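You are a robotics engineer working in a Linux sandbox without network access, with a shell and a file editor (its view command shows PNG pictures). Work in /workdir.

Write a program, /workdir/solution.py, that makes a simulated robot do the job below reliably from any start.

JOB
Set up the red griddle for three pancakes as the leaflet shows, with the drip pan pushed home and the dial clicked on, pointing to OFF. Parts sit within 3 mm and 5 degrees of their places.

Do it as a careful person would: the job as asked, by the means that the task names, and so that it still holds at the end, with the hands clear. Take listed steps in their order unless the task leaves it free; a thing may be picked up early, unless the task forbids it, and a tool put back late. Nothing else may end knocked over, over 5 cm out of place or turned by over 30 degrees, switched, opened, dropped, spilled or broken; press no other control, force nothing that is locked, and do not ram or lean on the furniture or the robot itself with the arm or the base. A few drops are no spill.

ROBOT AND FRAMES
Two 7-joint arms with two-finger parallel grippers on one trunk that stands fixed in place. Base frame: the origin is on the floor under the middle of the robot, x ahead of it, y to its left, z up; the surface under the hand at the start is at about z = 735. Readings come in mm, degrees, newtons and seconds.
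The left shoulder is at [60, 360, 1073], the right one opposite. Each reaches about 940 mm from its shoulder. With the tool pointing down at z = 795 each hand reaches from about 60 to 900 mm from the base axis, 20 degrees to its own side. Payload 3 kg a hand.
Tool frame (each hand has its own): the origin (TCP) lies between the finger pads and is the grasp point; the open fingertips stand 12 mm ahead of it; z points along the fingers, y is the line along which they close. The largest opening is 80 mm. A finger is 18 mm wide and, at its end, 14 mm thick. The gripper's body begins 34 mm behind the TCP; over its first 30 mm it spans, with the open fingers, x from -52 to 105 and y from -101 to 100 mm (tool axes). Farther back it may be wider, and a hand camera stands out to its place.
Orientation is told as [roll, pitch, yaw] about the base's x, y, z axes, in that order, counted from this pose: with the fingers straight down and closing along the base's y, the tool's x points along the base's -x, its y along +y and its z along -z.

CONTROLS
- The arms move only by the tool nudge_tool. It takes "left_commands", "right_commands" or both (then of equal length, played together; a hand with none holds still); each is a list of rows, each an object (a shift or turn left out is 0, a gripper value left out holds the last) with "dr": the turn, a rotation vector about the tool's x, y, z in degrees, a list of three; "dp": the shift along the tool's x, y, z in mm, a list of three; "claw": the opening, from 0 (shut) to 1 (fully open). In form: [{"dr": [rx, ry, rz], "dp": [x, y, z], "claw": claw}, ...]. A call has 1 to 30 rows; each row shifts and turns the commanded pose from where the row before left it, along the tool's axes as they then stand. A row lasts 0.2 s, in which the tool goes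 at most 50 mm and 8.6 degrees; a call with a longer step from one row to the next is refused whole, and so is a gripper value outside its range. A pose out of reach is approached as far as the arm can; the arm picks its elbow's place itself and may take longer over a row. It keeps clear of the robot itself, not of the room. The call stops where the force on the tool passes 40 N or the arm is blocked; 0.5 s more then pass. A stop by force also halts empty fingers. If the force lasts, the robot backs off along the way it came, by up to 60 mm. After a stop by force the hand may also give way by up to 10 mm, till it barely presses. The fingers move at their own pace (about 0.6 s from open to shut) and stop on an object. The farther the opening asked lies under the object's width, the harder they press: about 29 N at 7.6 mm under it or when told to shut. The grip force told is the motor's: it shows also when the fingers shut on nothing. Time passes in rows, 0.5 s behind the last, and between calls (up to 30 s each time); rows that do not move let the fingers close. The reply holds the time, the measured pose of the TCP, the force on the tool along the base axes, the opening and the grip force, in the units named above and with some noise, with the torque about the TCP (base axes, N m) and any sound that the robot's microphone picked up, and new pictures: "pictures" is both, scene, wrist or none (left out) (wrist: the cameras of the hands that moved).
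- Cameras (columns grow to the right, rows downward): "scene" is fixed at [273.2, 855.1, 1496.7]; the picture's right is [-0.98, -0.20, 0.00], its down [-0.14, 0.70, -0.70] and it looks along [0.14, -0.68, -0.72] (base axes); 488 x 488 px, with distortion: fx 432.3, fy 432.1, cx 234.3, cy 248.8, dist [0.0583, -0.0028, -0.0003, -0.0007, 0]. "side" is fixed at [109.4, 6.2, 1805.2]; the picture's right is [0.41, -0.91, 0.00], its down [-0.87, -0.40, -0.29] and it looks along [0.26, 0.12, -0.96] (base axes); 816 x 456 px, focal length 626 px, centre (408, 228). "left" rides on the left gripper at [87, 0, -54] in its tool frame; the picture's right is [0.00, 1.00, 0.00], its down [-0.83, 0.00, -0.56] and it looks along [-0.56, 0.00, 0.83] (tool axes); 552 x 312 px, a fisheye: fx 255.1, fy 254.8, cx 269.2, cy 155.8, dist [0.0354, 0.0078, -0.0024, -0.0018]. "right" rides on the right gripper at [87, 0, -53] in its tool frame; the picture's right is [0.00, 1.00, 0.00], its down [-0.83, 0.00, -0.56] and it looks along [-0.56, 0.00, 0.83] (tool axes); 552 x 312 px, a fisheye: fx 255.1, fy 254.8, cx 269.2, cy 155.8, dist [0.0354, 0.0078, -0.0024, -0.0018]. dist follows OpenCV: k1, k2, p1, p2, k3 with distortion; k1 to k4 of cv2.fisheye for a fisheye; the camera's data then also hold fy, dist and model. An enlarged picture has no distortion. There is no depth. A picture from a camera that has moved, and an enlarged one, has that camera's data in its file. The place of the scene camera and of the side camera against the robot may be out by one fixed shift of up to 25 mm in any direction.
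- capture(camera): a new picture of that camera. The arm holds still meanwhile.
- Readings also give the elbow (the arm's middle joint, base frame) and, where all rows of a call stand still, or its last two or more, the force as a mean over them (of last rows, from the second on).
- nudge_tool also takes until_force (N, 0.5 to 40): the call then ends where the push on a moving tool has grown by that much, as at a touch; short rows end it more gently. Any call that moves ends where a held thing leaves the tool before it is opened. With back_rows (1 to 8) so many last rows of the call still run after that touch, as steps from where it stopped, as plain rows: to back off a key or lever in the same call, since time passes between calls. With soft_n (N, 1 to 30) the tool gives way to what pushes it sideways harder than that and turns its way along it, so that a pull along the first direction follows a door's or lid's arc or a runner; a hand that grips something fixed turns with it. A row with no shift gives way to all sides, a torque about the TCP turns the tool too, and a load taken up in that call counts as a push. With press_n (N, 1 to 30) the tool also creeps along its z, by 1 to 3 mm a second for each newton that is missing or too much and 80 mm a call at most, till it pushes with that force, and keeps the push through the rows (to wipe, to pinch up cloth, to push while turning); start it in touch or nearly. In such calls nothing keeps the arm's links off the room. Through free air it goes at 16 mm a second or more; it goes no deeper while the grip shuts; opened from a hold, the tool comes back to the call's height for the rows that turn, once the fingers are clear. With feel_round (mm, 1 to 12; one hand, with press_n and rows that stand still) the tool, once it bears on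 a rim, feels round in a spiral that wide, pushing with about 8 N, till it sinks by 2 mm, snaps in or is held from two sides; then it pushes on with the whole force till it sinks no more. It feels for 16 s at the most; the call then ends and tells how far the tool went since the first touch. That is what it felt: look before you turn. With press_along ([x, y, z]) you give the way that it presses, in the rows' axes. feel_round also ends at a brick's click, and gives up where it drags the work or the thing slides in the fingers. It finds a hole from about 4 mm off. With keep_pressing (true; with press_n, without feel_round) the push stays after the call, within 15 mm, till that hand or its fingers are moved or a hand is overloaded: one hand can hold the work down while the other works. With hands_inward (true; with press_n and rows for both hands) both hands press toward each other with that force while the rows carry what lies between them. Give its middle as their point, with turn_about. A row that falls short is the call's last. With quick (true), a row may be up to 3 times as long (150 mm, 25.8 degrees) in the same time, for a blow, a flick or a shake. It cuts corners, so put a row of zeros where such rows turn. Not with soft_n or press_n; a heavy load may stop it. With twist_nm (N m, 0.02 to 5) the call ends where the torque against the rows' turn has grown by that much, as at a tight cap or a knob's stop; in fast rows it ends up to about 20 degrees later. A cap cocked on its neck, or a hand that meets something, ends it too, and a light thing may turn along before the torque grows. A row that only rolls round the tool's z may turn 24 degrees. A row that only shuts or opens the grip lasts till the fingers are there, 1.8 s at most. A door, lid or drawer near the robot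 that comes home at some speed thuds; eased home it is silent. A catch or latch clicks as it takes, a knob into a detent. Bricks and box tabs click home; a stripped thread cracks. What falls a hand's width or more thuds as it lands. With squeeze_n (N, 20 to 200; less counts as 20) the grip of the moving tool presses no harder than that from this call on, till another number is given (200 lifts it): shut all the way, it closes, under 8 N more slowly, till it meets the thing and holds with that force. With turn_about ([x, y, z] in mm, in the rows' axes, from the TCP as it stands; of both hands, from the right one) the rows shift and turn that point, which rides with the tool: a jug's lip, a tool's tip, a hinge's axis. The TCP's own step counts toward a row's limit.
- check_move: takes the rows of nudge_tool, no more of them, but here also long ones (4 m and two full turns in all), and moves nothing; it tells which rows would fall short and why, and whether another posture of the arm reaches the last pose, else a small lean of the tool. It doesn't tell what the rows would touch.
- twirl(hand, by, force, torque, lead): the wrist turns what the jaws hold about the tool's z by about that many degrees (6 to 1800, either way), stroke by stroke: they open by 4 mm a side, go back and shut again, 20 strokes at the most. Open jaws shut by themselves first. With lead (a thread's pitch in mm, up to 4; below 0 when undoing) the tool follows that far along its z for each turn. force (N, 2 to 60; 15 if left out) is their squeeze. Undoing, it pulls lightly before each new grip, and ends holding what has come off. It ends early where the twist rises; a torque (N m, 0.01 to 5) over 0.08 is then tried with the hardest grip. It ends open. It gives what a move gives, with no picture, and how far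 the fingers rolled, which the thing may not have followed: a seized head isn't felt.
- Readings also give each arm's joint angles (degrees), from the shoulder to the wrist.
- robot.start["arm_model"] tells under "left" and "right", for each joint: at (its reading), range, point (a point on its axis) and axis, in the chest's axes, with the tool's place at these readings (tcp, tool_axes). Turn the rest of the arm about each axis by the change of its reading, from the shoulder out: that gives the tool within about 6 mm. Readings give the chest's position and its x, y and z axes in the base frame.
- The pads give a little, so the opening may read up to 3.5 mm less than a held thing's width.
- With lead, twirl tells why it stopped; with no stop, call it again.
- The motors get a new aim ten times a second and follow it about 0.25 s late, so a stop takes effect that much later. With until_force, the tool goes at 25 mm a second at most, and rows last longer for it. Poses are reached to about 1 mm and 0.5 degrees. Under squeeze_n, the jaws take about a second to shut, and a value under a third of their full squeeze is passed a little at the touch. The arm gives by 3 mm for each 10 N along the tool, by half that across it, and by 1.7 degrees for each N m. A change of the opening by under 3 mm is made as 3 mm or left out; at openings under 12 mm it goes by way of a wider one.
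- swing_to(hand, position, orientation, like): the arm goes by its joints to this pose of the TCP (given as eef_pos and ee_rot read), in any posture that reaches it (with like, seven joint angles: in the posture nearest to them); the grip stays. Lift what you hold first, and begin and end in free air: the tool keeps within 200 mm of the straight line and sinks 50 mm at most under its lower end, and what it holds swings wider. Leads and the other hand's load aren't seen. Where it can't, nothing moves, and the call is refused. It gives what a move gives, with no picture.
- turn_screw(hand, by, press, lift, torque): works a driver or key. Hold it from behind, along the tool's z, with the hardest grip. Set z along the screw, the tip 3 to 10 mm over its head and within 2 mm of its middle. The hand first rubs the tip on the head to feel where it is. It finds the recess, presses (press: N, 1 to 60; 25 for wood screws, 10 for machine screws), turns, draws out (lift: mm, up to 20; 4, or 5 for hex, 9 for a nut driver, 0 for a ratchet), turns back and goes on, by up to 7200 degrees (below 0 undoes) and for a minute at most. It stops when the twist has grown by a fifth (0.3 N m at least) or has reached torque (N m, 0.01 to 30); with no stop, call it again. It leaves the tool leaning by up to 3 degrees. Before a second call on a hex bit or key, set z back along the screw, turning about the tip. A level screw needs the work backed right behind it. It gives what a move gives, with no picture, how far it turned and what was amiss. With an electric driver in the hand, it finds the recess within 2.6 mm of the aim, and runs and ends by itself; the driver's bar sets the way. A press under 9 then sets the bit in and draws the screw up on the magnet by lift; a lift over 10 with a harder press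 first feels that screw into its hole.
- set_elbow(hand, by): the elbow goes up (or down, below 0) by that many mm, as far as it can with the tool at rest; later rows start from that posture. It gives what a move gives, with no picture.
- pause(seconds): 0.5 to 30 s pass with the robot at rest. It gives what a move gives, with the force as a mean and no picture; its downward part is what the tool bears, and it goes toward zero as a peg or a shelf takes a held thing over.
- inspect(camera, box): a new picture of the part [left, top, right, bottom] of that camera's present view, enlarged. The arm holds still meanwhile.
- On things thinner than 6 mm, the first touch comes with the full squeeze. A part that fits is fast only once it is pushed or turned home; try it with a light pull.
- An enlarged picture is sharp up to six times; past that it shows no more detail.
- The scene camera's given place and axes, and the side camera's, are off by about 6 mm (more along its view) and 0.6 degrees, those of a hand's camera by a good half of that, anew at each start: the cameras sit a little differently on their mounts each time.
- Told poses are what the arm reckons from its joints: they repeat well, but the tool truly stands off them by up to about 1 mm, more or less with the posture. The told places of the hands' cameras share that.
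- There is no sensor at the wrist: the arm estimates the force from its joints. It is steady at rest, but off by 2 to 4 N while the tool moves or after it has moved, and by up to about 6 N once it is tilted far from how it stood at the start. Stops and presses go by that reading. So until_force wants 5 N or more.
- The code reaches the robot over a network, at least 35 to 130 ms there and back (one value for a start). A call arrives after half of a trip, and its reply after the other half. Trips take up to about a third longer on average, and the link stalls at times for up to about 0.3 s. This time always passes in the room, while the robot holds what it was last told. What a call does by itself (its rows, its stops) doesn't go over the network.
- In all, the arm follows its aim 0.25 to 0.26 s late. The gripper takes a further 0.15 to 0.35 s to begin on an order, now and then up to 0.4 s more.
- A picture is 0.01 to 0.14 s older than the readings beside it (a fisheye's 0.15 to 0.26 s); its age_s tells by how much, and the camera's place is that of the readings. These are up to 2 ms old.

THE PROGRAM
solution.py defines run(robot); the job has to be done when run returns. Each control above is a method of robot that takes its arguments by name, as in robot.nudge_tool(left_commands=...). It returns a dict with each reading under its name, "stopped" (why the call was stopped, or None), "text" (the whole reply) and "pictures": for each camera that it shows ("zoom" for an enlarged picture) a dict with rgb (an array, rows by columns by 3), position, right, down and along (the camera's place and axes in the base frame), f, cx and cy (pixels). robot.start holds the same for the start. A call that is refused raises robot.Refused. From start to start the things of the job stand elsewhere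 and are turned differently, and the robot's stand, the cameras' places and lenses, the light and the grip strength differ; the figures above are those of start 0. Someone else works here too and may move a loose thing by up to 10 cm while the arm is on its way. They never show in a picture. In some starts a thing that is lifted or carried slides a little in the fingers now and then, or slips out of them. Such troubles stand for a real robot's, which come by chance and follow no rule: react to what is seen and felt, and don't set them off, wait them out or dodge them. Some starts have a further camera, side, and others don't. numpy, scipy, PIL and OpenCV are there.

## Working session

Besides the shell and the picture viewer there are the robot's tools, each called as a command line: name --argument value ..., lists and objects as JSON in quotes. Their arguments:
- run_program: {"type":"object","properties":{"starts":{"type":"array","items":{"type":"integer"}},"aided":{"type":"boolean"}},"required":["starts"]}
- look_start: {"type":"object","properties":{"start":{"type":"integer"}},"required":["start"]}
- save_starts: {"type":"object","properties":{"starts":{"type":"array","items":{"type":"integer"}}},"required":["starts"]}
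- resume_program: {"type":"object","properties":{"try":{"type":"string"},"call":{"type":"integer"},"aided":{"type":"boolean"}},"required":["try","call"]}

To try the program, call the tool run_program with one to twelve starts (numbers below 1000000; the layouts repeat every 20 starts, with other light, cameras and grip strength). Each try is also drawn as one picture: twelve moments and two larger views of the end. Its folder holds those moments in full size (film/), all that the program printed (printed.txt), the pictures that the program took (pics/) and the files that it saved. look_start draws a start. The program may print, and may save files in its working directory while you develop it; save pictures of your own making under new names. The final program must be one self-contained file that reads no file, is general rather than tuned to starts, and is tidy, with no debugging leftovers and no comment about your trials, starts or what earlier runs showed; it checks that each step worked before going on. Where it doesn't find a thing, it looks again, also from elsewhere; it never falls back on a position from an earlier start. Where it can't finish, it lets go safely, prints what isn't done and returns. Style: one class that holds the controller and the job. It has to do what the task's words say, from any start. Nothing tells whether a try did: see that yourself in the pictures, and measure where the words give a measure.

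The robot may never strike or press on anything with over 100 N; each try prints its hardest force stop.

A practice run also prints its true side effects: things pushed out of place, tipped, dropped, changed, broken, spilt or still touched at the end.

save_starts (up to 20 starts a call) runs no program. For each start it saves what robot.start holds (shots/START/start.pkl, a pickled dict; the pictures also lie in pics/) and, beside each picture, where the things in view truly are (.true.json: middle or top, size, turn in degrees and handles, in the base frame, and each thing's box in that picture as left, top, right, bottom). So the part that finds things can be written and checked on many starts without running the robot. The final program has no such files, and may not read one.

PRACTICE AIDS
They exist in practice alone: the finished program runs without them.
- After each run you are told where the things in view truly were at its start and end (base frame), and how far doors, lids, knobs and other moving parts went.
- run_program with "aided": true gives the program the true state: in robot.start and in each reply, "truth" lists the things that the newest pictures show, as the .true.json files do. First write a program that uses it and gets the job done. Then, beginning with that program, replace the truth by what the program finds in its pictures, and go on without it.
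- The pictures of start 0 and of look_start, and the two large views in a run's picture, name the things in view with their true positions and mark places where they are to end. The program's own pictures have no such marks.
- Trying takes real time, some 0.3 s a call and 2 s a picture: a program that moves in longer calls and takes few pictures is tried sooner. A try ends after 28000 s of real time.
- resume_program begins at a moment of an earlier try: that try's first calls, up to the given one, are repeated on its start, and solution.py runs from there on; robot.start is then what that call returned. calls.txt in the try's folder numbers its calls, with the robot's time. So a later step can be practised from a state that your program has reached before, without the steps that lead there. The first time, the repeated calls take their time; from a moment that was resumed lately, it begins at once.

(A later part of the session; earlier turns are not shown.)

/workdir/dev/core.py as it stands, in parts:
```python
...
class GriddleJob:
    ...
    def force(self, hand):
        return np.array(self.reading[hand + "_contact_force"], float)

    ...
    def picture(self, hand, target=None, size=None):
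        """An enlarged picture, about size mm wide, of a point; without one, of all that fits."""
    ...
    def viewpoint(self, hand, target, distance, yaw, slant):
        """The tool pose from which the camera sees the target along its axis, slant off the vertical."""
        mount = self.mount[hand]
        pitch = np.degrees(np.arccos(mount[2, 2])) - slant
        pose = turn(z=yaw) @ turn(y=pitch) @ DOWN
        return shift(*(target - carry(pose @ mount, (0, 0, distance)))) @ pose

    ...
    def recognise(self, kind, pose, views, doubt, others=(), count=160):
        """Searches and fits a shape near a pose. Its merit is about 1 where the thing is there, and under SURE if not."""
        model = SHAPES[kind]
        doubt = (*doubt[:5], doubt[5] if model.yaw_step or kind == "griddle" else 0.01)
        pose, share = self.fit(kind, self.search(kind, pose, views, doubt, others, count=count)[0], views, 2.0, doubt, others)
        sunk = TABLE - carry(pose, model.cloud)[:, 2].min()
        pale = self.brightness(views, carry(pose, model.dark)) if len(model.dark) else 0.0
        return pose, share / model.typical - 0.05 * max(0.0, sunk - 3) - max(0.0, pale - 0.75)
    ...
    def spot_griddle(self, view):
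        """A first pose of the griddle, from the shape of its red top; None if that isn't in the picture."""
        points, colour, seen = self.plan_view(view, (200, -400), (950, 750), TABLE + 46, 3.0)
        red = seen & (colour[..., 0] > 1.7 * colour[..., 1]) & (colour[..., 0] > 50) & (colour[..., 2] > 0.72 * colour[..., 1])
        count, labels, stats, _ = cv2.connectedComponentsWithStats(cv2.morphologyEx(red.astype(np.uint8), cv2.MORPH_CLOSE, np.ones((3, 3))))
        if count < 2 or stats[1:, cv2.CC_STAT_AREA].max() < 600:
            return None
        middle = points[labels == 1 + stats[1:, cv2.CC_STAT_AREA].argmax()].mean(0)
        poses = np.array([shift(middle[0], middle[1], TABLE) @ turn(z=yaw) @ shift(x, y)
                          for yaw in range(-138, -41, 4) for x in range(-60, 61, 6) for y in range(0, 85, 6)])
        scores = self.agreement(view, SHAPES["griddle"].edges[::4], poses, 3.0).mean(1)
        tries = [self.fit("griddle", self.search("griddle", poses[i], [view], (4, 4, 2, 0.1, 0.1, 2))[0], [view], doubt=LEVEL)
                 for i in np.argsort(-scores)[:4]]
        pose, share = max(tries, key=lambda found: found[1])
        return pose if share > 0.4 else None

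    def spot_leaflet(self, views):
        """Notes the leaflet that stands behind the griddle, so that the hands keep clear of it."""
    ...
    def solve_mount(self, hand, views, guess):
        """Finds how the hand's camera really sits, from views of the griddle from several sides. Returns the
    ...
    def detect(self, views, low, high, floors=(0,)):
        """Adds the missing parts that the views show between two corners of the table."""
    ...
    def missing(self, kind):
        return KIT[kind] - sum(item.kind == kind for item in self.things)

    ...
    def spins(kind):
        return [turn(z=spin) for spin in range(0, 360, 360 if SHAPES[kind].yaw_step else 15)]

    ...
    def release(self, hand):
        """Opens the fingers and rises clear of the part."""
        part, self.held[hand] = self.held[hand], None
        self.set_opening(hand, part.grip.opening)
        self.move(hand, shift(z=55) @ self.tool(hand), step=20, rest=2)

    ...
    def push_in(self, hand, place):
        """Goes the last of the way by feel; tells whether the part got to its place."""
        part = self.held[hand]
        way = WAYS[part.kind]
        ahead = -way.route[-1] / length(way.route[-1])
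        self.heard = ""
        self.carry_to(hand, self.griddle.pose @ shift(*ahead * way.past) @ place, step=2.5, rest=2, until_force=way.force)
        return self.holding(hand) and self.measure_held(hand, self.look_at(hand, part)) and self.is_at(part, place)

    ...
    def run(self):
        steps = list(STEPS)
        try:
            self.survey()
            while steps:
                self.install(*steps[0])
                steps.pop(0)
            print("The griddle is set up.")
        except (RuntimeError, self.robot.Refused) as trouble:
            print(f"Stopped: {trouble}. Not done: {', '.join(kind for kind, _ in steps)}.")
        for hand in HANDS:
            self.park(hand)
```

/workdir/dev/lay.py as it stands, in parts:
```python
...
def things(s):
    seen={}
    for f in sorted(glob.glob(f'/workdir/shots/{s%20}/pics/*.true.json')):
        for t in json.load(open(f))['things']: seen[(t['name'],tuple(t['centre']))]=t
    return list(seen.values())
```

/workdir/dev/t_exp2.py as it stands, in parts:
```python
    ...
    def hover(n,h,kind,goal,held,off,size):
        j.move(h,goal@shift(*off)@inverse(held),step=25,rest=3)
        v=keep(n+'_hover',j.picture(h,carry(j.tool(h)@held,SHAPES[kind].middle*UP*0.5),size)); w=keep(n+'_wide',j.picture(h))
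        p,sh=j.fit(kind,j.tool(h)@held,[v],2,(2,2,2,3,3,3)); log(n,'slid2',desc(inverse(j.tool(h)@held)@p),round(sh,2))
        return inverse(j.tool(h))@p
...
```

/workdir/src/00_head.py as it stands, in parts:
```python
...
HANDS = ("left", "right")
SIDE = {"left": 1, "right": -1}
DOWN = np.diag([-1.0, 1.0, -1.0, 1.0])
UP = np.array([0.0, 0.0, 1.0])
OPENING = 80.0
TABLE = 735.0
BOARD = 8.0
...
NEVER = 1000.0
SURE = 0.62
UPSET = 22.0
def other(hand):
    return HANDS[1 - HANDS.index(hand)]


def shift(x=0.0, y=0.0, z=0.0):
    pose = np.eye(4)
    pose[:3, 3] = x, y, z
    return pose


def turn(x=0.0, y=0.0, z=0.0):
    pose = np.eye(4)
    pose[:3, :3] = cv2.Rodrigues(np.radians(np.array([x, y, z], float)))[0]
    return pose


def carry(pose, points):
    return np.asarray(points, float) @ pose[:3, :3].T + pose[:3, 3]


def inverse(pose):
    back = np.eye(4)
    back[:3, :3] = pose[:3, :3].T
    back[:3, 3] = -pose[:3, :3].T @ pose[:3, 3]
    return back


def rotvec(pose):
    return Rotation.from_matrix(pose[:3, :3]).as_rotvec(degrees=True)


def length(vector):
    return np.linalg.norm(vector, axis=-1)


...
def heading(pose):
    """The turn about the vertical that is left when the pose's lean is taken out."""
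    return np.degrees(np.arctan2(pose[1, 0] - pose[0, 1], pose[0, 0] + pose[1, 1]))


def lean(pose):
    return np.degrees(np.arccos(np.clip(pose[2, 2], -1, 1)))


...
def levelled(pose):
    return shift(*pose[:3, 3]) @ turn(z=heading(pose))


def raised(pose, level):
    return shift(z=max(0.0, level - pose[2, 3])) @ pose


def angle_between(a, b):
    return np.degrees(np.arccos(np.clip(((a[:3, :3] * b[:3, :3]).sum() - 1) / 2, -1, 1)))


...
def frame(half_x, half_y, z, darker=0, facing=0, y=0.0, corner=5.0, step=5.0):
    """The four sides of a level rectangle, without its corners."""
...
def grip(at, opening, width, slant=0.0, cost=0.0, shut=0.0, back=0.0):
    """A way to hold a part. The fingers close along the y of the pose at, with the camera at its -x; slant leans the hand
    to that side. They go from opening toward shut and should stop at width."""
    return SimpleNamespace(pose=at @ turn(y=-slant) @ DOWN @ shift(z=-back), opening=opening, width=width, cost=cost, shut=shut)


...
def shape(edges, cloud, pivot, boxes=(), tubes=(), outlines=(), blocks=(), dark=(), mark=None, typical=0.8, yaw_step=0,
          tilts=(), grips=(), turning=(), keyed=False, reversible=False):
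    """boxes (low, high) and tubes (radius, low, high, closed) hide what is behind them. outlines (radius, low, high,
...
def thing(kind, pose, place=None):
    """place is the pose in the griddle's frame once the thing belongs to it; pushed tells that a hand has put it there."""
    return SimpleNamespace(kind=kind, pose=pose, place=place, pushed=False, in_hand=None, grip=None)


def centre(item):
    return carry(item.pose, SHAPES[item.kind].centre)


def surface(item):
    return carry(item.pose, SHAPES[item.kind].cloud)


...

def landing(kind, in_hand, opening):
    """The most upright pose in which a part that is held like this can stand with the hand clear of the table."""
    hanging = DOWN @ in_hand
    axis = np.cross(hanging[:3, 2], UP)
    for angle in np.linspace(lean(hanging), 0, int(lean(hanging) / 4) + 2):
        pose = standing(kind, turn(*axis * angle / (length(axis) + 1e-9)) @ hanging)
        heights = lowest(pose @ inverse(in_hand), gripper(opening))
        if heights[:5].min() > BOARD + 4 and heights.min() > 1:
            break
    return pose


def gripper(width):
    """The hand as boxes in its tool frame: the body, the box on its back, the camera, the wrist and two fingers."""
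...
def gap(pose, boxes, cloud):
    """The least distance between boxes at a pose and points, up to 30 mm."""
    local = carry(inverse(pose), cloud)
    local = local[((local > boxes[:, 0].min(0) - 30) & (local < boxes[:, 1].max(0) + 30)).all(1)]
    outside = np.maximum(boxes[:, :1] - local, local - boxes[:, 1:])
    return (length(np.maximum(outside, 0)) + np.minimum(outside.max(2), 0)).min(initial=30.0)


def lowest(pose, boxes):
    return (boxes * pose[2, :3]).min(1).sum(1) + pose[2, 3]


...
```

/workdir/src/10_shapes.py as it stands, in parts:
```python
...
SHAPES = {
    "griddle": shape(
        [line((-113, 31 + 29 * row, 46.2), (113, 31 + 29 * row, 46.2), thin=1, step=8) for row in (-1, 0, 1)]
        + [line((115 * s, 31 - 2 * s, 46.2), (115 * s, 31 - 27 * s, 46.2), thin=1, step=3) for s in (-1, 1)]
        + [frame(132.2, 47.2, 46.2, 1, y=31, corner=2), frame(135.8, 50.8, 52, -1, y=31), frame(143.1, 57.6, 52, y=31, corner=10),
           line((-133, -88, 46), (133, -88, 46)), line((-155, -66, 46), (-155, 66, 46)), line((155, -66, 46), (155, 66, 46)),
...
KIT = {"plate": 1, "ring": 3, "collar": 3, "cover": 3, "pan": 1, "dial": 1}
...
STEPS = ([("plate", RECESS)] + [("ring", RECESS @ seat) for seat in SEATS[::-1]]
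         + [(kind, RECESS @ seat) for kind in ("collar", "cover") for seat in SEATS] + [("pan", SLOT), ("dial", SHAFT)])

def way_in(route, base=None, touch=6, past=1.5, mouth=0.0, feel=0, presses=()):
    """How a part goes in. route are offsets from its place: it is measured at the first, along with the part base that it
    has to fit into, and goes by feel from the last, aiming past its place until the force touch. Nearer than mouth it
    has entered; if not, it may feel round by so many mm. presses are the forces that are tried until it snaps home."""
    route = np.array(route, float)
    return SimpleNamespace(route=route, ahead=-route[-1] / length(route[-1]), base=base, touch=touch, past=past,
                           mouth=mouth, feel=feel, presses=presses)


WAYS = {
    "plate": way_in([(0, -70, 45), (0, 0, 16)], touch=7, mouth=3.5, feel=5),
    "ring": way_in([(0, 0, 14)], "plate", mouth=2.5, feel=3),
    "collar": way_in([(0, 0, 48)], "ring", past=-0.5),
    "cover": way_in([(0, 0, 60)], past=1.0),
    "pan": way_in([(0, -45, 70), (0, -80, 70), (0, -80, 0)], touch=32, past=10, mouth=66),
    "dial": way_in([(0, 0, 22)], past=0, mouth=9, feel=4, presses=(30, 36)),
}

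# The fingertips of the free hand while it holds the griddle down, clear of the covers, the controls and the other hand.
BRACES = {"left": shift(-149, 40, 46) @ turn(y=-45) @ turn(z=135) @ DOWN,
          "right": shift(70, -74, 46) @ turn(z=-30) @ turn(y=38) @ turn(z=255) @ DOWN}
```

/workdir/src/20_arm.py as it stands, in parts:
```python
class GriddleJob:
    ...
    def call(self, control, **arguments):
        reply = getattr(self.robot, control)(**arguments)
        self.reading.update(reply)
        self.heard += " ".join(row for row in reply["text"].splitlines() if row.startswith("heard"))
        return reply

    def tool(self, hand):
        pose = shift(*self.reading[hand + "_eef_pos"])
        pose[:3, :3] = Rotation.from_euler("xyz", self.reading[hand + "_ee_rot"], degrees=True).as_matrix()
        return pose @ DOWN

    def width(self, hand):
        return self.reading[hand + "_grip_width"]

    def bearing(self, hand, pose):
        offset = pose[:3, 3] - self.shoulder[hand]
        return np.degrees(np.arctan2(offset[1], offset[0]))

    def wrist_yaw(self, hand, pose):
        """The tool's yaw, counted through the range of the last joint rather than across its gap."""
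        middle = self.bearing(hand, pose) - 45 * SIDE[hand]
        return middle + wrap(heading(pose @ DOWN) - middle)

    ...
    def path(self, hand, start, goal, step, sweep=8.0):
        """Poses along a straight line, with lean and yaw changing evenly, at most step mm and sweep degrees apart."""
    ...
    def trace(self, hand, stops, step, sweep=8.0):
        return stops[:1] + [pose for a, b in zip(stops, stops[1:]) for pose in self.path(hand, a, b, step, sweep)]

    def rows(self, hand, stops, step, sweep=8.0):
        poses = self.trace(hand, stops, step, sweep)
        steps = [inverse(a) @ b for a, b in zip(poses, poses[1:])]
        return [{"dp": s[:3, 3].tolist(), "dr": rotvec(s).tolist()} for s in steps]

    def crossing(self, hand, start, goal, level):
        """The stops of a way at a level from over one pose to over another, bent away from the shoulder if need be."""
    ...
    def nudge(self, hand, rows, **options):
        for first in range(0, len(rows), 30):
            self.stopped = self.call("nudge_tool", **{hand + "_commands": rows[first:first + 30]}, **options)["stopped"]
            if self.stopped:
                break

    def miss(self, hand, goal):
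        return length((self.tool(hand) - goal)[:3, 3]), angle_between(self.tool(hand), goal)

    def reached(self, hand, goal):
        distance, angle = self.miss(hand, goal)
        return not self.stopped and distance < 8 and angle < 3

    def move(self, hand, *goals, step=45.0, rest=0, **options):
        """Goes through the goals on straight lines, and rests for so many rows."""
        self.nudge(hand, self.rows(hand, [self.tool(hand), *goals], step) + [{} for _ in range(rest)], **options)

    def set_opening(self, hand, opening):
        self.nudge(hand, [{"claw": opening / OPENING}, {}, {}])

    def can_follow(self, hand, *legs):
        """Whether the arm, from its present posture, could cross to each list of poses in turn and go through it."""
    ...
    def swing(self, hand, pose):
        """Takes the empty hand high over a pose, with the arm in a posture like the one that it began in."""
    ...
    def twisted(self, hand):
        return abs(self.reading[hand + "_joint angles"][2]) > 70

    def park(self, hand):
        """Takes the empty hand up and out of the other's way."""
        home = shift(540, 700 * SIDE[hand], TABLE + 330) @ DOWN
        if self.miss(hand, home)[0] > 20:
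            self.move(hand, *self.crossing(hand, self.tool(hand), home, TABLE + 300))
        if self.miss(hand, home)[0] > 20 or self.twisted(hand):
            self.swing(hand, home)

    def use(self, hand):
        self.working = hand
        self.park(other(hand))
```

```bash
cd /workdir && cat > src/45_survey.py <<'E'

    # ------------------------------------------------------------------ looking round

    def glance(self, hand, pose, target=None, size=None):
        if not self.travel(hand, pose, OPENING) and self.swing(hand, pose):
            self.travel(hand, pose, OPENING)
        return self.picture(hand, target, size)

    def look_at(self, hand, part, margin=0.0):
        return self.picture(hand, centre(part), 1.2 * SHAPES[part.kind].size + margin)

    def views_round(self, hand, target, distance, size, count):
        """Pictures of a point from easy poses that differ as much as they can."""
        self.use(hand)
        clouds = self.clouds()
        poses = [self.viewpoint(hand, target, distance, yaw, slant) for yaw in range(-105, 106, 15) for slant in (10, 25, 40)]
        ease = np.array([-200 * self.strain(hand, pose) + 20 * self.clearance(hand, pose, clouds) for pose in poses])
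        chosen = [poses[np.argmax(ease - [abs(heading(pose @ DOWN)) / 10 for pose in poses])]]
        while len(chosen) < count:
            apart = [min(angle_between(pose, earlier) for earlier in chosen) for pose in poses]
            chosen.append(poses[np.argmax(ease + np.minimum(apart, 70))])
        chosen.sort(key=lambda pose: self.wrist_yaw(hand, pose))
        return [self.glance(hand, pose, target, size) for pose in chosen]

    def sweep(self, hand, across, rows, yaw=0.0):
        """Pictures from above of a grid on the hand's side of the griddle."""
        self.use(hand)
        spots = [(-SIDE[hand] * x, y) for index, x in enumerate(across) for y in rows[::(-1) ** index]]
        poses = [self.viewpoint(hand, carry(self.griddle.pose, (x, y, 46)), 350, yaw, 14 if y > 0 else 4) for x, y in spots]
        return [self.glance(hand, pose) for pose in poses if self.strain(hand, pose) < 1.2]

    def find_griddle(self):
        for hand, x, y in (("left", 540, 150), ("left", 480, 400), ("right", 540, -100), ("left", 620, 250), ("right", 500, -350)):
            self.use(hand)
            pose = self.spot_griddle(self.glance(hand, self.viewpoint(hand, np.array([x, y, TABLE + 46]), 420, 0, 10)))
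            if pose is not None:
                return pose
        raise RuntimeError("the griddle was not found")

    def tune(self, hand):
        """Finds how a hand's camera sits and where exactly the griddle stands."""
        for distance in (320, 360, 300):
            pose = self.solve_mount(hand, self.views_round(hand, carry(self.griddle.pose, 46 * UP), distance, 350, 4), self.griddle.pose)
            self.griddle.pose = self.find_griddle() if pose is None else pose
            if pose is not None:
                return
        raise RuntimeError(f"the {hand} camera could not be tuned")

    def survey(self):
        """Finds the griddle, tunes both hand cameras on it, and finds what lies round it."""
        self.griddle = thing("griddle", self.find_griddle(), np.eye(4))
        self.things.append(self.griddle)
        views = []
        for hand in HANDS:
            self.tune(hand)
            views += self.sweep(hand, (140, 300, 460), (50, -110))
        self.spot_leaflet(views)
        self.detect(views, self.griddle.pose[:2, 3] - (320, 570), self.griddle.pose[:2, 3] + (220, 570))
        self.search_table()

    def search_table(self):
        """While parts are missing, looks over both halves of the table, each time from other places."""
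        for hand in (self.working, other(self.working)):
            if any(map(self.missing, KIT)):
                views = self.sweep(hand, np.arange(0, 500, 160) + self.rng.uniform(0, 80), (90, -40, -170), self.rng.uniform(-30, 30))
                self.detect(views, self.griddle.pose[:2, 3] - (340, 680), self.griddle.pose[:2, 3] + (260, 680), fallen=True)
        if any(map(self.missing, KIT)):
            self.ghosts = []

    def look_for(self, hand, part):
        """Looks from several sides round the spot where a part was thought to be, and then over the whole table."""
        spot, reach = np.append(centre(part)[:2], TABLE + 40), 130 + SHAPES[part.kind].size / 3
        views = self.views_round(hand, spot, max(330, 1.7 * reach), 2.4 * reach, 3)
        if not (part.pushed and self.confirm(part, views, 1.5)):
            self.things = self.besides(part)
            self.detect(views, spot[:2] - reach, spot[:2] + reach, fallen=True)
            if self.missing(part.kind):
                self.search_table()

    def confirm(self, part, views, doubt):
        """Corrects the pose of a part that rests near where it was thought to be; tells whether it is there."""
        others = self.besides(part)
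        for scale in (1, 2.5):
            spread = scale * doubt * np.repeat([1, 1.3], 3)
            pose, merit = self.recognise(part.kind, part.pose, views, spread, others, int(160 * scale))
            flats = [self.recognise(part.kind, levelled(guess), views, (1.5, 1.5, 1, 0.2, 0.2, 1), others)
                     for guess in (pose, part.pose) if lean(guess) < 5]
            pose, merit = max([(pose, merit)] + flats, key=lambda found: found[1] + 0.1 * (lean(found[0]) < 1))
            if merit > (0.8 if scale == 1 else SURE):
                part.pose = pose
                return True
        return False

    def measure_held(self, hand, view):
        """Finds how the held part now sits in the fingers; tells whether it was seen there."""
        part = self.held[hand]
        for scale in (1, 3, 6):
            pose, merit = self.recognise(part.kind, view.tool @ part.in_hand, [view], scale * np.repeat([1.2, 2], 3),
                                         self.besides(part), 100 + 60 * scale)
            if merit > (0.8 if scale == 1 else SURE):
                part.pose, part.in_hand = pose, inverse(view.tool) @ pose
                return True
        return False

    def measure_griddle(self, views):
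        """Corrects the pose of the griddle, with all that is on it; tells whether it was seen."""
        for scale in (1, 3):
            doubt = (2 * scale, 2 * scale, 0.8, 0.1, 0.1, 0.5 * scale)
            pose, merit = self.recognise("griddle", self.griddle.pose, views, doubt, self.besides(self.griddle), 160 * scale)
            if merit > (0.8 if scale == 1 else SURE):
                self.set_griddle(pose)
                return True
        return False

    def set_griddle(self, pose):
        pose = levelled(pose)
        pose[2, 3] = np.clip(pose[2, 3], TABLE - 2, TABLE + 2)
        for item in self.things:
            if item.place is not None:
                item.pose = pose @ item.place

    def play(self, kind, place, views):
        """How far the part of a kind that lies under a place has shifted in its seat, as a pose in the griddle's frame."""
        base = min((item for item in self.things if item.kind == kind and item.place is not None),
                   key=lambda item: length((item.place - place)[:3, 3]))
        pose, merit = self.recognise(kind, base.pose, views, (0.8, 0.8, 0.2, 0.1, 0.1, 0.1), self.besides(base))
        way = (inverse(self.griddle.pose) @ pose @ inverse(base.place) @ place - place)[:2, 3]
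        return shift(*np.clip(way, -2.5, 2.5) * (merit > 0.5))

    def review(self):
        """Looks at the griddle from several sides, and counts as loose again what is no longer in its place on it."""
        for distance in (330, 370):
            views = self.views_round(self.working, carry(self.griddle.pose, (0, -15, 60)), distance, 380, 3)
            if self.measure_griddle(views):
                break
            self.set_griddle(self.find_griddle())
        placed = [item for kind in KIT for item in self.things if item.kind == kind and item.place is not None]
        for index, part in enumerate(placed):
            above = np.reshape([item.pose[:3, 3] for item in placed[index + 1:]], (-1, 3))
            if gap(part.pose, SHAPES[part.kind].bounds, above) > 1:
                place, part.place = part.place, None
                if not self.confirm(part, views, 1.0):
                    self.look_for(self.working, part)
                elif self.is_at(part, place, 1.4):
                    part.pose, part.place = self.griddle.pose @ place, place
E
cat > src/50_plan.py <<'E'

    # ------------------------------------------------------------------ planning

    def besides(self, part):
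        return [item for item in self.things if item is not part]

    def clouds(self, part=None, near=None):
        """The surfaces of all things but one, or of those that a hand at the pose near could meet."""
        clouds = [surface(item) for item in self.besides(part)]
        return [cloud for cloud in clouds if near is None or length(cloud[:, :2] - near[:2, 3]).min() < 260]

    def clearance(self, hand, pose, clouds):
        """The least gap, up to 30 mm, that the hand at a pose and what it holds leave to the things and the boards."""
        part = self.held[hand]
        solids = [(pose, gripper(self.width(hand) if part else OPENING))]
        if part:
            solids.append((pose @ part.in_hand, SHAPES[part.kind].bounds))
        cloud = np.vstack([np.zeros((1, 3)), *clouds])
        return min(min(gap(at, boxes, cloud), lowest(at, boxes).min() - TABLE - BOARD) for at, boxes in solids)

    def travel(self, hand, goal, opening=None):
        """Goes up, across and down to a pose, no higher than it takes to clear everything; tells whether it got there."""
        start, part = self.tool(hand), self.held[hand]
        stops = [start, goal]
        if length((goal - start)[:2, 3]) > 15 or angle_between(start, goal) > 10:
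            clouds, low = self.clouds(part), min(start[2, 3], goal[2, 3], TABLE + 380)
            for level in np.arange(low if part else max(low, TABLE + 200), TABLE + 390, 10):
                stops = self.crossing(hand, start, goal, level) + [goal]
                if all(self.clearance(hand, pose, clouds) >= (14 if part else 25) for pose in self.trace(hand, stops[:-1], 20)):
                    break
        rise, rest = self.rows(hand, [start, stops[0]], 20 if part else 45), self.rows(hand, stops, 30 if part else 45)
        if opening is not None:
            rest[0]["claw"] = opening / OPENING
        self.nudge(hand, rise + rest + [{}, {}])
        return self.reached(hand, goal)

    def awkwardness(self, hand, pose, opening, clouds):
        """The cost of a pose of the hand, from the arm's strain, tight gaps, a turned wrist, reaching into the far corners
        of the table, where other work stands, and having failed there before. NEVER or more if it can't be taken."""
        strain = self.strain(hand, pose)
        if strain > 1.5:
            return NEVER * strain
        boxes = gripper(opening)
        gaps = np.array([gap(pose, boxes, cloud) for cloud in clouds] + [lowest(pose, boxes[:5]).min() - TABLE - BOARD])
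        ends = carry(inverse(self.griddle.pose) @ pose, [(0, -100, -34), (0, 100, -34), (105, 0, -38), (0, 0, -260)])
        overreach = ((abs(ends[:, 0]) + ends[:, 1] - 560) * (ends[:, 2] < 230)).max()
        failures = sum(who == hand and length((at - pose)[:3, 3]) < 50 and angle_between(at, pose) < 25 for who, at in self.barred)
        return (5 * strain ** 2 + 8 * (strain > 1) + (np.maximum(14 - gaps, 0) ** 2).sum() / 50 + NEVER * (gaps.min() < 1)
                + abs(self.wrist_yaw(hand, pose)) / 300 + abs(self.bearing(hand, pose)) / 150 + max(0.0, overreach) / 40 + 15 * failures)

    def holds(self, part, pose):
        """The costs of holding a part at a pose, by hand, grip and spin."""
        model, clouds = SHAPES[part.kind], self.clouds(part, pose)
        return np.array([[[self.awkwardness(hand, pose @ spin @ way.pose, way.opening, clouds) + way.cost / 2
                           for spin in model.spins] for way in model.grips] for hand in HANDS])

    def route(self, kind, place):
        """The poses through which a part goes to a place."""
        return [self.griddle.pose @ shift(*stop) @ place for stop in (*WAYS[kind].route, (0, 0, 0))]

    def free_spots(self, part, origin, rest=None):
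        """Poses in which a part could be set down on the table, a board or where it came from; upright, or tilted as rest."""
        cloud, model = np.vstack(self.clouds(part)), SHAPES[part.kind]
        bases = [self.griddle.pose @ shift(*spot) for spot in SPOTS] + [shift(z=TABLE - origin[2, 3]) @ levelled(origin)]
        yaws = range(0, 360, 45 if model.keyed or rest is not None else 360)
        spots = [base @ turn(z=yaw) @ (np.eye(4) if rest is None else rest) for base in bases for yaw in yaws]
        room = [gap(spot, model.bounds, cloud) for spot in spots]
        return [spot for spot, free in zip(spots, room) if free >= min(20, max(room))]

    def plan(self, part, place):
        """The cheapest hand and grip that take a part to its place, or else to a spot from which it can get there."""
        model, route = SHAPES[part.kind], self.route(part.kind, place)
        if lean(part.pose) > UPSET:
            return self.plan_turn(part)
        pick, put = self.holds(part, part.pose), np.max([self.holds(part, pose) for pose in route], 0)
        put[0] += WAYS[part.kind].left_cost
        put += 40 * any(item.place is None and gap(route[-1], model.bounds, surface(item)) < 2 for item in self.besides(part))
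        options = [(put, 0.0, None)]
        if (pick.min(2) + put.min(2)).min() > pick.min() + put.min() + 3 and not self.engaged(part, place):
            for spot in self.free_spots(part, part.pose):
                between = self.holds(part, spot)
                options.append((between, (between.min(2) + put.min(2)).min() + 3, spot))
        costs, hands, ways = (pick.min(2) + np.array([end.min(2) + extra for end, extra, _ in options]), *np.indices(pick.shape[:2]))
        option, hand, way = np.unravel_index(costs.argmin(), costs.shape)
        if costs.min() >= NEVER and not self.engaged(part, place):
            return self.plan_turn(part)
        end, _, spot = options[option]
        spun = model.spins[end[hand, way].argmin()]
        return plan_of(costs.min(), part, HANDS[hand], model.grips[way], model.spins[pick[hand, way].argmin()],
                       *((place @ spun, None) if spot is None else (None, spot @ spun)))

    def plan_turn(self, part):
        """The cheapest hand and slanted grip by which a part that has fallen over is set down more upright."""
        model, plans = SHAPES[part.kind], [plan_of(NEVER, part)]
        clouds, floor = self.clouds(part), surface(part)[:, 2].min()
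        for way in model.turning:
            picks = [(spin, part.pose @ spin @ way.pose) for spin in model.symmetries]
            picks = [(spin, pose) for spin, pose in picks
                     if lean(pose @ DOWN) < 65 and abs(pose[2, 1]) < 0.3 and lowest(pose, gripper(way.opening)).min() > floor + 1]
            rest = landing(part.kind, inverse(way.pose), way.opening)
            if not picks or lean(rest) > max(UPSET, lean(part.pose) - 30):
                continue
            spots = self.free_spots(part, shift(*centre(part)), rest)
            for hand in HANDS:
                pick = [self.awkwardness(hand, pose, way.opening, clouds) + (lean(pose @ DOWN) / 45) ** 2 for _, pose in picks]
                if min(pick) < NEVER:
                    put = [self.awkwardness(hand, spot @ way.pose, way.opening, clouds) for spot in spots]
                    plans.append(plan_of(min(pick) + min(put) + (lean(rest) / 25) ** 2 + 4, part, hand, way,
                                         picks[np.argmin(pick)][0], spot=spots[np.argmin(put)]))
        return min(plans, key=lambda plan: plan.cost)

    def can_do(self, plan):
        """Whether the arm can follow a plan, if need be from a fresh posture. Bars the pose at which it can't."""
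        hand, part = plan.hand, plan.part
        ends = [plan.spot] if plan.place is None else self.route(part.kind, plan.place)
        pick, put = ([raised(poses[0] @ plan.grip.pose, TABLE + 200)] + [pose @ plan.grip.pose for pose in poses]
                     for poses in ([part.pose @ plan.spin], ends))
        self.use(hand)
        if not self.twisted(hand) and self.can_follow(hand, pick, put):
            return True
        self.swing(hand, pick[0])
        if self.can_follow(hand, pick, put):
            return True
        self.barred.append((hand, put[-1] if self.can_follow(hand, pick) else pick[-1]))
        return False
E
sed -i 's/        costs, hands, ways = (pick.min(2) + np.array(\[end.min(2) + extra for end, extra, _ in options\]), \*np.indices(pick.shape\[:2\]))/        costs = pick.min(2) + np.array([end.min(2) + extra for end, extra, _ in options])/' src/50_plan.py
cat > src/60_handle.py <<'E'

    # ------------------------------------------------------------------ handling

    def holding(self, hand):
        """Whether nothing has left the fingers and, where they were told to shut, they are as far apart as the part is wide."""
        way = self.held[hand].grip
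        return not self.held[hand].lost and (way.shut > 0 or (self.width(hand) > 1.0 and abs(self.width(hand) - way.width) < 5))

    def carry_to(self, hand, *poses, **options):
        self.move(hand, *(pose @ inverse(self.held[hand].in_hand) for pose in poses), **options)

    def bear_down(self, hand, force, rows, **options):
        self.nudge(hand, [{} for _ in range(rows)], press_n=force, press_along=(-UP @ self.tool(hand)[:3, :3]).tolist(), **options)

    def approach(self, plan):
        """Looks at a part twice on the way down to it; tells whether it lies as planned. If it is gone, looks for it."""
        hand, part, way = plan.hand, plan.part, plan.grip
        part.pose = planned = part.pose @ plan.spin
        for back, margin, doubt in ((100, 40, 2.5), (0, 10, 1.5)):
            if not self.travel(hand, hover(part, way, 16) @ shift(z=-back), way.opening):
                self.barred.append((hand, planned @ way.pose))
                return False
            if not self.confirm(part, [self.look_at(hand, part, margin)], doubt):
                self.ghosts.append(thing(part.kind, part.pose))
                self.look_for(hand, part)
                return False
            if length((part.pose - planned)[:3, 3]) > 14 or angle_between(part.pose, planned) > 12:
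                return False
        return self.awkwardness(hand, part.pose @ way.pose, way.opening, self.clouds(part)) < NEVER

    def seize(self, hand, part, way):
        """Goes down by feel and grips; tells whether the part is then in the fingers."""
        goal = part.pose @ way.pose
        self.move(hand, hover(part, way, 8), goal, step=5, until_force=8)
        self.held[hand], part.grip, part.in_hand, part.lost = part, way, inverse(self.tool(hand)) @ part.pose, False
        if self.miss(hand, goal)[0] < 4:
            self.set_opening(hand, way.shut)
            if self.holding(hand):
                return True
        self.barred.append((hand, goal))
        self.release(hand)
        self.look_for(hand, part)
        return False

    def release(self, hand):
        """Opens the fingers and rises clear of the part."""
        part, self.held[hand] = self.held[hand], None
        self.set_opening(hand, part.grip.opening)
        self.unbrace()
        self.move(hand, shift(z=55) @ self.tool(hand), step=20, rest=2)

    def brace(self, hand):
        """Holds the griddle down with shut fingers, so that it doesn't slide away from the pan; tells whether it does."""
        tip = self.griddle.pose @ BRACES[hand] @ shift(z=-12)
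        above = shift(z=30) @ tip
        if not self.bracing:
            self.bracing = hand
            if not self.can_follow(hand, [raised(tip, TABLE + 250), tip]):
                self.swing(hand, tip)
            if not self.travel(hand, above, 0):
                return False
            self.move(hand, tip, step=4, until_force=6)
            self.bear_down(hand, 28, 10, keep_pressing=True)
        return self.reading[hand + "_contact_force"][2] > 15

    def unbrace(self):
        if self.bracing:
            self.move(self.bracing, shift(z=30) @ self.tool(self.bracing), step=10)
            self.park(self.bracing)
            self.bracing = None

    def offset(self, part, place):
        """How far a part is from a place: across its way in, short along that, and in angle."""
        error = inverse(place) @ inverse(self.griddle.pose) @ part.pose
        way, ahead = place[:3, :3] @ error[:3, 3], WAYS[part.kind].ahead
        return length(np.cross(way, ahead)), -way @ ahead, length(rotvec(error)) if SHAPES[part.kind].keyed else lean(error)

    def is_at(self, part, place, slack=1.0):
        return bool((np.abs(self.offset(part, place)) < slack * np.array([3.8, 2.4, 4.0])).all())

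    def is_home(self, part, place):
        return self.is_at(part, place) and (part.pushed or not WAYS[part.kind].presses)

    def engaged(self, part, place):
        """Whether a part has entered its place, so that it can only go on or straight back."""
        across, short, _ = self.offset(part, place)
        return across < 6 and short < WAYS[part.kind].mouth and lean(part.pose) < 8

    def line_up(self, hand, place):
        """Carries the held part to the start of its way in and measures it and its place.
        Returns the place as it was measured, or None if something is amiss."""
        part = self.held[hand]
        way, part.pushed = WAYS[part.kind], False
        if not self.travel(hand, self.route(part.kind, place)[0] @ inverse(part.in_hand)):
            if self.holding(hand):
                self.barred.append((hand, self.griddle.pose @ place @ inverse(part.in_hand)))
            return None
        close, wide = self.look_at(hand, part), self.picture(hand)
        if not (self.holding(hand) and self.measure_held(hand, close) and self.measure_griddle([wide])):
            return None
        cost = self.awkwardness(hand, self.griddle.pose @ place @ inverse(part.in_hand), part.grip.opening, self.clouds(part))
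        if cost >= NEVER or lean(part.grip.pose @ part.in_hand) > way.askew:
            return None
        return self.play(way.base, place, [close, wide]) @ place if way.base else place

    def push_in(self, hand, place):
        """Goes the last of the way by feel; tells whether the part got to its place."""
        part = self.held[hand]
        way, self.heard = WAYS[part.kind], ""
        self.carry_to(hand, self.griddle.pose @ shift(*way.ahead * way.past) @ place, step=2.5, rest=2, until_force=way.touch)
        if way.feel and self.offset(part, place)[1] > way.mouth and self.holding(hand):
            self.bear_down(hand, 8, 2, feel_round=way.feel)
        if not (self.holding(hand) and self.measure_held(hand, self.look_at(hand, part))):
            return False
        part.pushed = (part.pushed or self.click_on(hand, place)) if way.presses else self.is_at(part, place)
        return part.pushed

    def click_on(self, hand, place):
        """Squares the held part, if it has entered its place, and presses it home; tells whether it is there."""
        part = self.held[hand]
        if "snap" in self.heard or not self.engaged(part, place):
            return "snap" in self.heard
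        self.carry_to(hand, shift(*part.pose[:3, 3]) @ turn(z=heading(self.griddle.pose @ place)), rest=2)
        for force in WAYS[part.kind].presses:
            self.move(hand, shift(z=-18) @ self.tool(hand), step=2.5, until_force=force)
            if "snap" in self.heard:
                return True
        return self.holding(hand) and self.measure_held(hand, self.look_at(hand, part)) and self.is_at(part, place, 0.8)

    def put(self, hand, place):
        """Brings the held part into its place, in up to three tries; tells whether it is there."""
        part, seat = self.held[hand], place
        for attempt in range(3):
            entered = self.engaged(part, place)
            if not entered:
                seat = self.line_up(hand, place)
                if seat is None:
                    return False
                seat = shift(*self.rng.normal(0, 0.6 * attempt, 2) * (abs(WAYS[part.kind].ahead[:2]) < 0.5)) @ seat
            if WAYS[part.kind].braced and not self.brace(other(hand)):
                self.barred.append((hand, self.griddle.pose @ place @ inverse(part.in_hand)))
                return False
            if not entered:
                self.carry_to(hand, *self.route(part.kind, seat)[:-1], step=15, rest=2)
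            if self.holding(hand) and self.push_in(hand, seat):
                return True
            if not self.holding(hand):
                return False
            if attempt or not self.engaged(part, place):
                self.carry_to(hand, self.route(part.kind, seat)[-2], step=6)
        return False

    def put_aside(self, hand, origin, spot=None):
        """Lowers the held part by feel at a spot or, without one or failing that, at the easiest that is free."""
        part = self.held[hand]
        for attempt in range(4):
            if attempt or spot is None:
                clouds = self.clouds(part)
                spot = min((free @ spin for free in self.free_spots(part, origin) for spin in SHAPES[part.kind].spins),
                           key=lambda free: self.awkwardness(hand, free @ inverse(part.in_hand), part.grip.opening, clouds))
            if self.travel(hand, shift(z=25) @ spot @ inverse(part.in_hand)) or not self.holding(hand):
                break
            self.barred.append((hand, spot @ inverse(part.in_hand)))
        if self.holding(hand):
            part.pushed = False
            self.measure_held(hand, self.look_at(hand, part))
            self.carry_to(hand, shift(z=16) @ spot, step=8, until_force=10)
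            self.move(hand, shift(z=TABLE - 1 - surface(part)[:, 2].min()) @ self.tool(hand), step=3, until_force=6)

    def deliver(self, plan):
        """Takes the held part where it was planned to go, or else aside, lets go and sees where it is."""
        hand, part, origin = plan.hand, plan.part, plan.part.pose
        placed = plan.place is not None and self.put(hand, plan.place)
        if self.holding(hand) and not placed and not (plan.place is not None and self.engaged(part, plan.place)):
            self.unbrace()
            self.put_aside(hand, origin, plan.spot)
        stands = self.holding(hand) and lean(part.pose) < 8
        self.release(hand)
        if not (stands and self.confirm(part, [self.look_at(hand, part, 10)], 1.0)):
            self.look_for(hand, part)
        if plan.place is not None and not placed:
            self.review()

    # ------------------------------------------------------------------ the job

    def steps_left(self):
        return [(kind, place) for kind, place in STEPS if not any(item.place is place for item in self.things)]

    def advance(self, kind, place):
        """Ticks a step off if a part is seen in its place; else has one go at it."""
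        loose = [item for item in self.things if item.kind == kind and item.place is None]
        for part in loose:
            if self.is_home(part, place):
                part.pose, part.place, self.barred = self.griddle.pose @ place, place, []
                return
        plan = min((self.plan(part, place) for part in loose), key=lambda plan: plan.cost, default=None)
        if plan is None or plan.cost >= NEVER:
            self.things = [item for item in self.things if item.kind != kind or item.place is not None]
            self.search_table()
        elif self.can_do(plan) and self.approach(plan) and not self.is_home(plan.part, place):
            if self.seize(plan.hand, plan.part, plan.grip):
                self.deliver(plan)

    def work(self):
        self.survey()
        tries = [0] * (len(STEPS) + 1)
        while steps := self.steps_left():
            tries[len(steps)] += 1
            if tries[len(steps)] > 18:
                raise RuntimeError(f"the {steps[0][0]} could not be put in its place")
            self.advance(*steps[0])
            if not self.steps_left():
                self.review()

    def run(self):
        try:
            self.work()
            print("The griddle is set up.")
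        except (RuntimeError, ValueError, self.robot.Refused) as trouble:
            print(f"Stopped: {trouble}. Not in place: {', '.join(kind for kind, _ in self.steps_left())}.")
        self.unbrace()
        for hand in HANDS:
            if self.held[hand]:
                self.put_aside(hand, self.griddle.pose @ shift(*SPOTS[0]))
                self.release(hand)
            self.park(hand)
E
python3 - <<'E'
import re
def sub(f,a,b):
    s=open(f).read(); assert s.count(a)==1,(f,a,s.count(a)); open(f,'w').write(s.replace(a,b))
sub('src/00_head.py','''    return SimpleNamespace(kind=kind, pose=pose, place=place, pushed=False, in_hand=None, grip=None)
''','''    return SimpleNamespace(kind=kind, pose=pose, place=place, pushed=False, in_hand=None, grip=None, lost=False)


def plan_of(cost, part, hand=None, grip=None, spin=None, place=None, spot=None):
    """The part, seen as turned by spin, is gripped and taken to a place in the griddle's frame or to a spot on the table."""
    return SimpleNamespace(cost=cost, part=part, hand=hand, grip=grip, spin=spin, place=place, spot=spot)
''')
sub('src/00_head.py','''def landing(kind''','''def hover(part, way, room):
    """The pose of a grip, raised till the fingertips are so far over the part's top."""
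    pose = part.pose @ way.pose
    return shift(z=surface(part)[:, 2].max() + room - lowest(pose, gripper(way.opening)[5:]).min()) @ pose


def landing(kind''')
sub('src/20_arm.py','''            self.stopped = self.call("nudge_tool", **{hand + "_commands": rows[first:first + 30]}, **options)["stopped"]
            if self.stopped:
                break
''','''            self.stopped = self.call("nudge_tool", **{hand + "_commands": rows[first:first + 30]}, **options)["stopped"]
            if self.stopped:
                break
        if part := self.held[hand]:
            part.pose = self.tool(hand) @ part.in_hand
            part.lost |= "left the tool" in (self.stopped or "")
''')
sub('src/10_shapes.py','''def way_in(route, base=None, touch=6, past=1.5, mouth=0.0, feel=0, presses=()):''','''def way_in(route, base=None, touch=6, past=1.5, mouth=0.0, feel=0, presses=(), askew=25, braced=False):''')
sub('src/10_shapes.py','''presses are the forces that are tried until it snaps home."""''','''presses are the forces that are tried until it snaps home.
    It is gripped anew if it sits more than askew in the fingers. If braced, the other hand holds the griddle for it."""''')
sub('src/10_shapes.py','''mouth=mouth, feel=feel, presses=presses)''','''mouth=mouth, feel=feel, presses=presses, askew=askew, braced=braced)''')
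sub('src/10_shapes.py','''touch=32, past=10, mouth=66),''','''touch=32, past=10, mouth=66, askew=12, braced=True),''')
sub('src/10_shapes.py','''feel=4, presses=(30, 36)),''','''feel=4, presses=(30, 36), askew=12),''')
sub('src/10_shapes.py','''# The fingertips of the free hand''','''# Where, in the griddle's frame, a part may be set down for a while: in front of it and on the two boards.
SPOTS = [(x, -165) for x in (0, 55, -55, 110, -110)] + [(x, y) for x in (-350, -270, 270, 350) for y in (-110, -20)]

# The fingertips of the free hand''')
sub('src/50_plan.py','''        put[0] += WAYS[part.kind].left_cost
''','''        put[HANDS.index("left")] += 12 * WAYS[part.kind].braced
''')
sub('src/40_find.py','return pose if share > 0.4 else None','return pose if share > 0.3 else None')
E
cat > src_tail.py <<'E'
def run(robot):
    GriddleJob(robot).run()
E
cat > dev/t_log.py <<'E'
import pickle,time,traceback,functools
np.set_printoptions(precision=1,suppress=True,linewidth=220)
LOG=open('log.txt','w'); VIEWS=[]
def log(*a): print(*a,file=LOG,flush=True)
def desc(p): return f"({p[0,3]:.1f},{p[1,3]:.1f},{p[2,3]:.1f}) y{heading(p):.1f} t{rotvec(p@turn(z=-heading(p)))[:2]}"
def instrument(j):
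    st={'calls':0,'rec':[],'step':None}; j.st=st
    def wrapm(name,after=None,before=None):
        f=getattr(j,name)
        def g(*a,**k):
            b=before(*a,**k) if before else None
            r=f(*a,**k)
            if after: after(r,b,*a,**k)
            return r
        setattr(j,name,g)
    def rel(p): return desc(inverse(j.griddle.pose)@p) if j.griddle else desc(p)
    def arm(h): r=j.reading; return f"w{j.width(h)} F{np.array(r[h+'_contact_force'])} J{np.round(r[h+'_joint angles']).astype(int).tolist()}"
    def merits(): m=' '.join(f'{x:.2f}' for x in st['rec']); st['rec']=[]; return '['+m+']'
    def on_call(r,b,c,**k):
        st['calls']+=1; h=[l for l in r['text'].splitlines() if l.startswith('heard')]
        if 'left the tool' in str(r.get('stopped')):
            for hh in HANDS:
                if j.held[hh]: log('   SLIP',j.held[hh].kind,'part at',rel(j.tool(hh)@j.held[hh].in_hand))
        s=str(r.get('stopped'))
        if 'changed by as much' in s: s='TOUCH'
        if r.get('stopped') or h: log(f"   ! call {st['calls']} t{r.get('t')} {c} {s[:130]} {h or ''}")
    wrapm('call',on_call)
    cm=j.robot.check_move
    def check_move(**k):
        st['calls']+=1
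        try: r=cm(**k)
        except Exception as e: log('   ! check refused',str(e)[:200]); raise
        if 'every row' not in r['text']: log('   ! check',len(list(k.values())[0]),'rows:',r['text'][:190])
        return r
    class R:
        def __getattr__(self,k,robot=j.robot): return check_move if k=='check_move' else getattr(robot,k)
    j.robot=R()
    def on_pic(v,b,*a,**k):
        v.n=len(VIEWS); VIEWS.append(SimpleNamespace(**dict(vars(v),cache={},things=[(t.kind,t.pose.copy(),t.place) for t in j.things],held=j.held[v.hand] and j.held[v.hand].kind,me=j.mount_error[v.hand].copy(),call=st['calls'],truth=j.reading.get('truth'))))
    wrapm('picture',on_pic)
    wrapm('recognise',lambda r,b,*a,**k: st['rec'].append(r[1]))
    wrapm('solve_mount',lambda r,b,h,*a: log('mount',h,r is not None and desc(r),j.mount_error[h][:3,3],rotvec(j.mount_error[h])))
    def on_detect(r,b,V,*a,**k):
        st['rec']=[]; log(f'  detect v{V[0].n}-{V[-1].n} {time.process_time()-b[1]:.0f}s:',[(t.kind,rel(t.pose)) for t in j.things[b[0]:]],'missing',{k:j.missing(k) for k in KIT if j.missing(k)})
    wrapm('detect',on_detect,lambda *a,**k: (len(j.things),time.process_time()))
    def on_adv(k,p):
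        st['cpu']=time.process_time()
        if st['step'] is not p: st['step']=p; log(f"== {k} {p[0,3]:.0f} call {st['calls']} t{j.reading['t']}")
    wrapm('advance',before=on_adv)
    def gi(p):
        m=SHAPES[p.part.kind]; a=[g is p.grip for g in m.grips]
        return a.index(True) if any(a) else 'T%d'%[g is p.grip for g in m.turning].index(True)
    wrapm('can_do',lambda r,b,p: r or log('  cannot do'),lambda p: log(f"  plan call {st['calls']} {time.process_time()-st.get('cpu',0):.0f}s {p.hand} cost {p.cost:.1f} at {rel(p.part.pose)} grip {gi(p)} yaw {j.wrist_yaw(p.hand,p.part.pose@p.spin@p.grip.pose):.0f} lean {lean(p.part.pose@p.spin@p.grip.pose@DOWN):.0f} spot {p.spot is not None and rel(p.spot)}"))
    wrapm('approach',lambda r,b,p: r or log('  approach -> False'))
    wrapm('seize',lambda r,b,h,*a: log('  seize ->',r,arm(h)))
    wrapm('confirm',lambda r,b,p,v,*a: log('   confirm',f'v{v[0].n}',r,merits(),'d',desc(inverse(b)@p.pose),f'z{p.pose[2,3]-TABLE:.1f} lean {lean(p.pose):.1f}',p.kind if len(v)>1 else ''),lambda p,*a: p.pose.copy())
    wrapm('measure_held',lambda r,b,h,v: log('   held',f'v{v.n}',r,merits(),'d',desc(inverse(b)@j.held[h].in_hand)),lambda h,v: j.held[h].in_hand.copy())
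    wrapm('measure_griddle',lambda r,b,v: log('   base',f'v{v[0].n}',r,merits(),'d',desc(inverse(b)@j.griddle.pose),f'z{j.griddle.pose[2,3]-TABLE:.1f}'),lambda *a: j.griddle.pose.copy())
    wrapm('play',lambda r,b,*a: log('   play',merits(),r[:2,3]))
    def off(p,pl): return f'off {np.array(j.offset(p,pl))}'
    wrapm('push_in',lambda r,b,h,pl: log('  push ->',r,off(j.held[h],pl),arm(h),f"yaw {j.wrist_yaw(h,j.tool(h)):.0f} strain {j.strain(h,j.tool(h)):.2f}"))
    wrapm('deliver',lambda r,b,p: p.place is not None and log('  check ->',j.is_home(p.part,p.place),off(p.part,p.place)))
    wrapm('line_up',lambda r,b,h,p: r is None and log('  line_up -> None',arm(h)))
    wrapm('travel',lambda r,b,h,g,*a: r or log('   ! travel',h,'miss',np.round(j.miss(h,g),1),arm(h),f'strain {j.strain(h,g):.2f}'))
    wrapm('brace',lambda r,b,h: log('  brace',r,h,rel(j.tool(h)@shift(z=12)@DOWN),arm(h)))
    wrapm('swing',lambda r,b,h,p: log('  >> swing',h,r,b,'->',arm(h)),lambda h,p: arm(h))
    wrapm('review',lambda r,b: log('  review left',[k for k,_ in j.steps_left()][:3]))
    for n in ('look_for','put_aside','review'): wrapm(n,before=lambda *a,n=n: log('  >>',n,'call',st['calls']))
    wrapm('search_table',before=lambda: any(map(j.missing,KIT)) and log('  >> search_table call',st['calls']))
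    w=j.work
    def work():
        try: w()
        except Exception: log(traceback.format_exc()); raise
    j.work=work
def finish(j):
    log('end',j.reading['t'],desc(j.griddle.pose),f'cpu {time.process_time():.0f}'); pickle.dump(VIEWS,open('views.pkl','wb'))
def run(robot):
    j=GriddleJob(robot); instrument(j)
    try: j.run()
    except Exception: log(traceback.format_exc()); print('CRASH')
    finish(j)
E
python3 dev/build.py dev/t_log.py && python3 -c "
import sys; sys.path.insert(0,'dev'); import time; t=time.time(); import core; print(time.time()-t, {k:(len(m.grips),len(m.turning)) for k,m in core.SHAPES.items()})" && python3 -m pyflakes dev/core.py; wc dev/core.py; du -sh runs; df -h /workdir | tail -1
```

```text
1.2094550132751465 {'griddle': (0, 0), 'leaflet': (0, 0), 'plate': (6, 10), 'ring': (8, 24), 'collar': (4, 21), 'cover': (2, 19), 'pan': (2, 116), 'dial': (72, 72)}
 1398  9984 79934 dev/core.py
2.3G	runs
/dev/vda        252G  3.8G   78G   5% /
python3.13: No module named pyflakes
```

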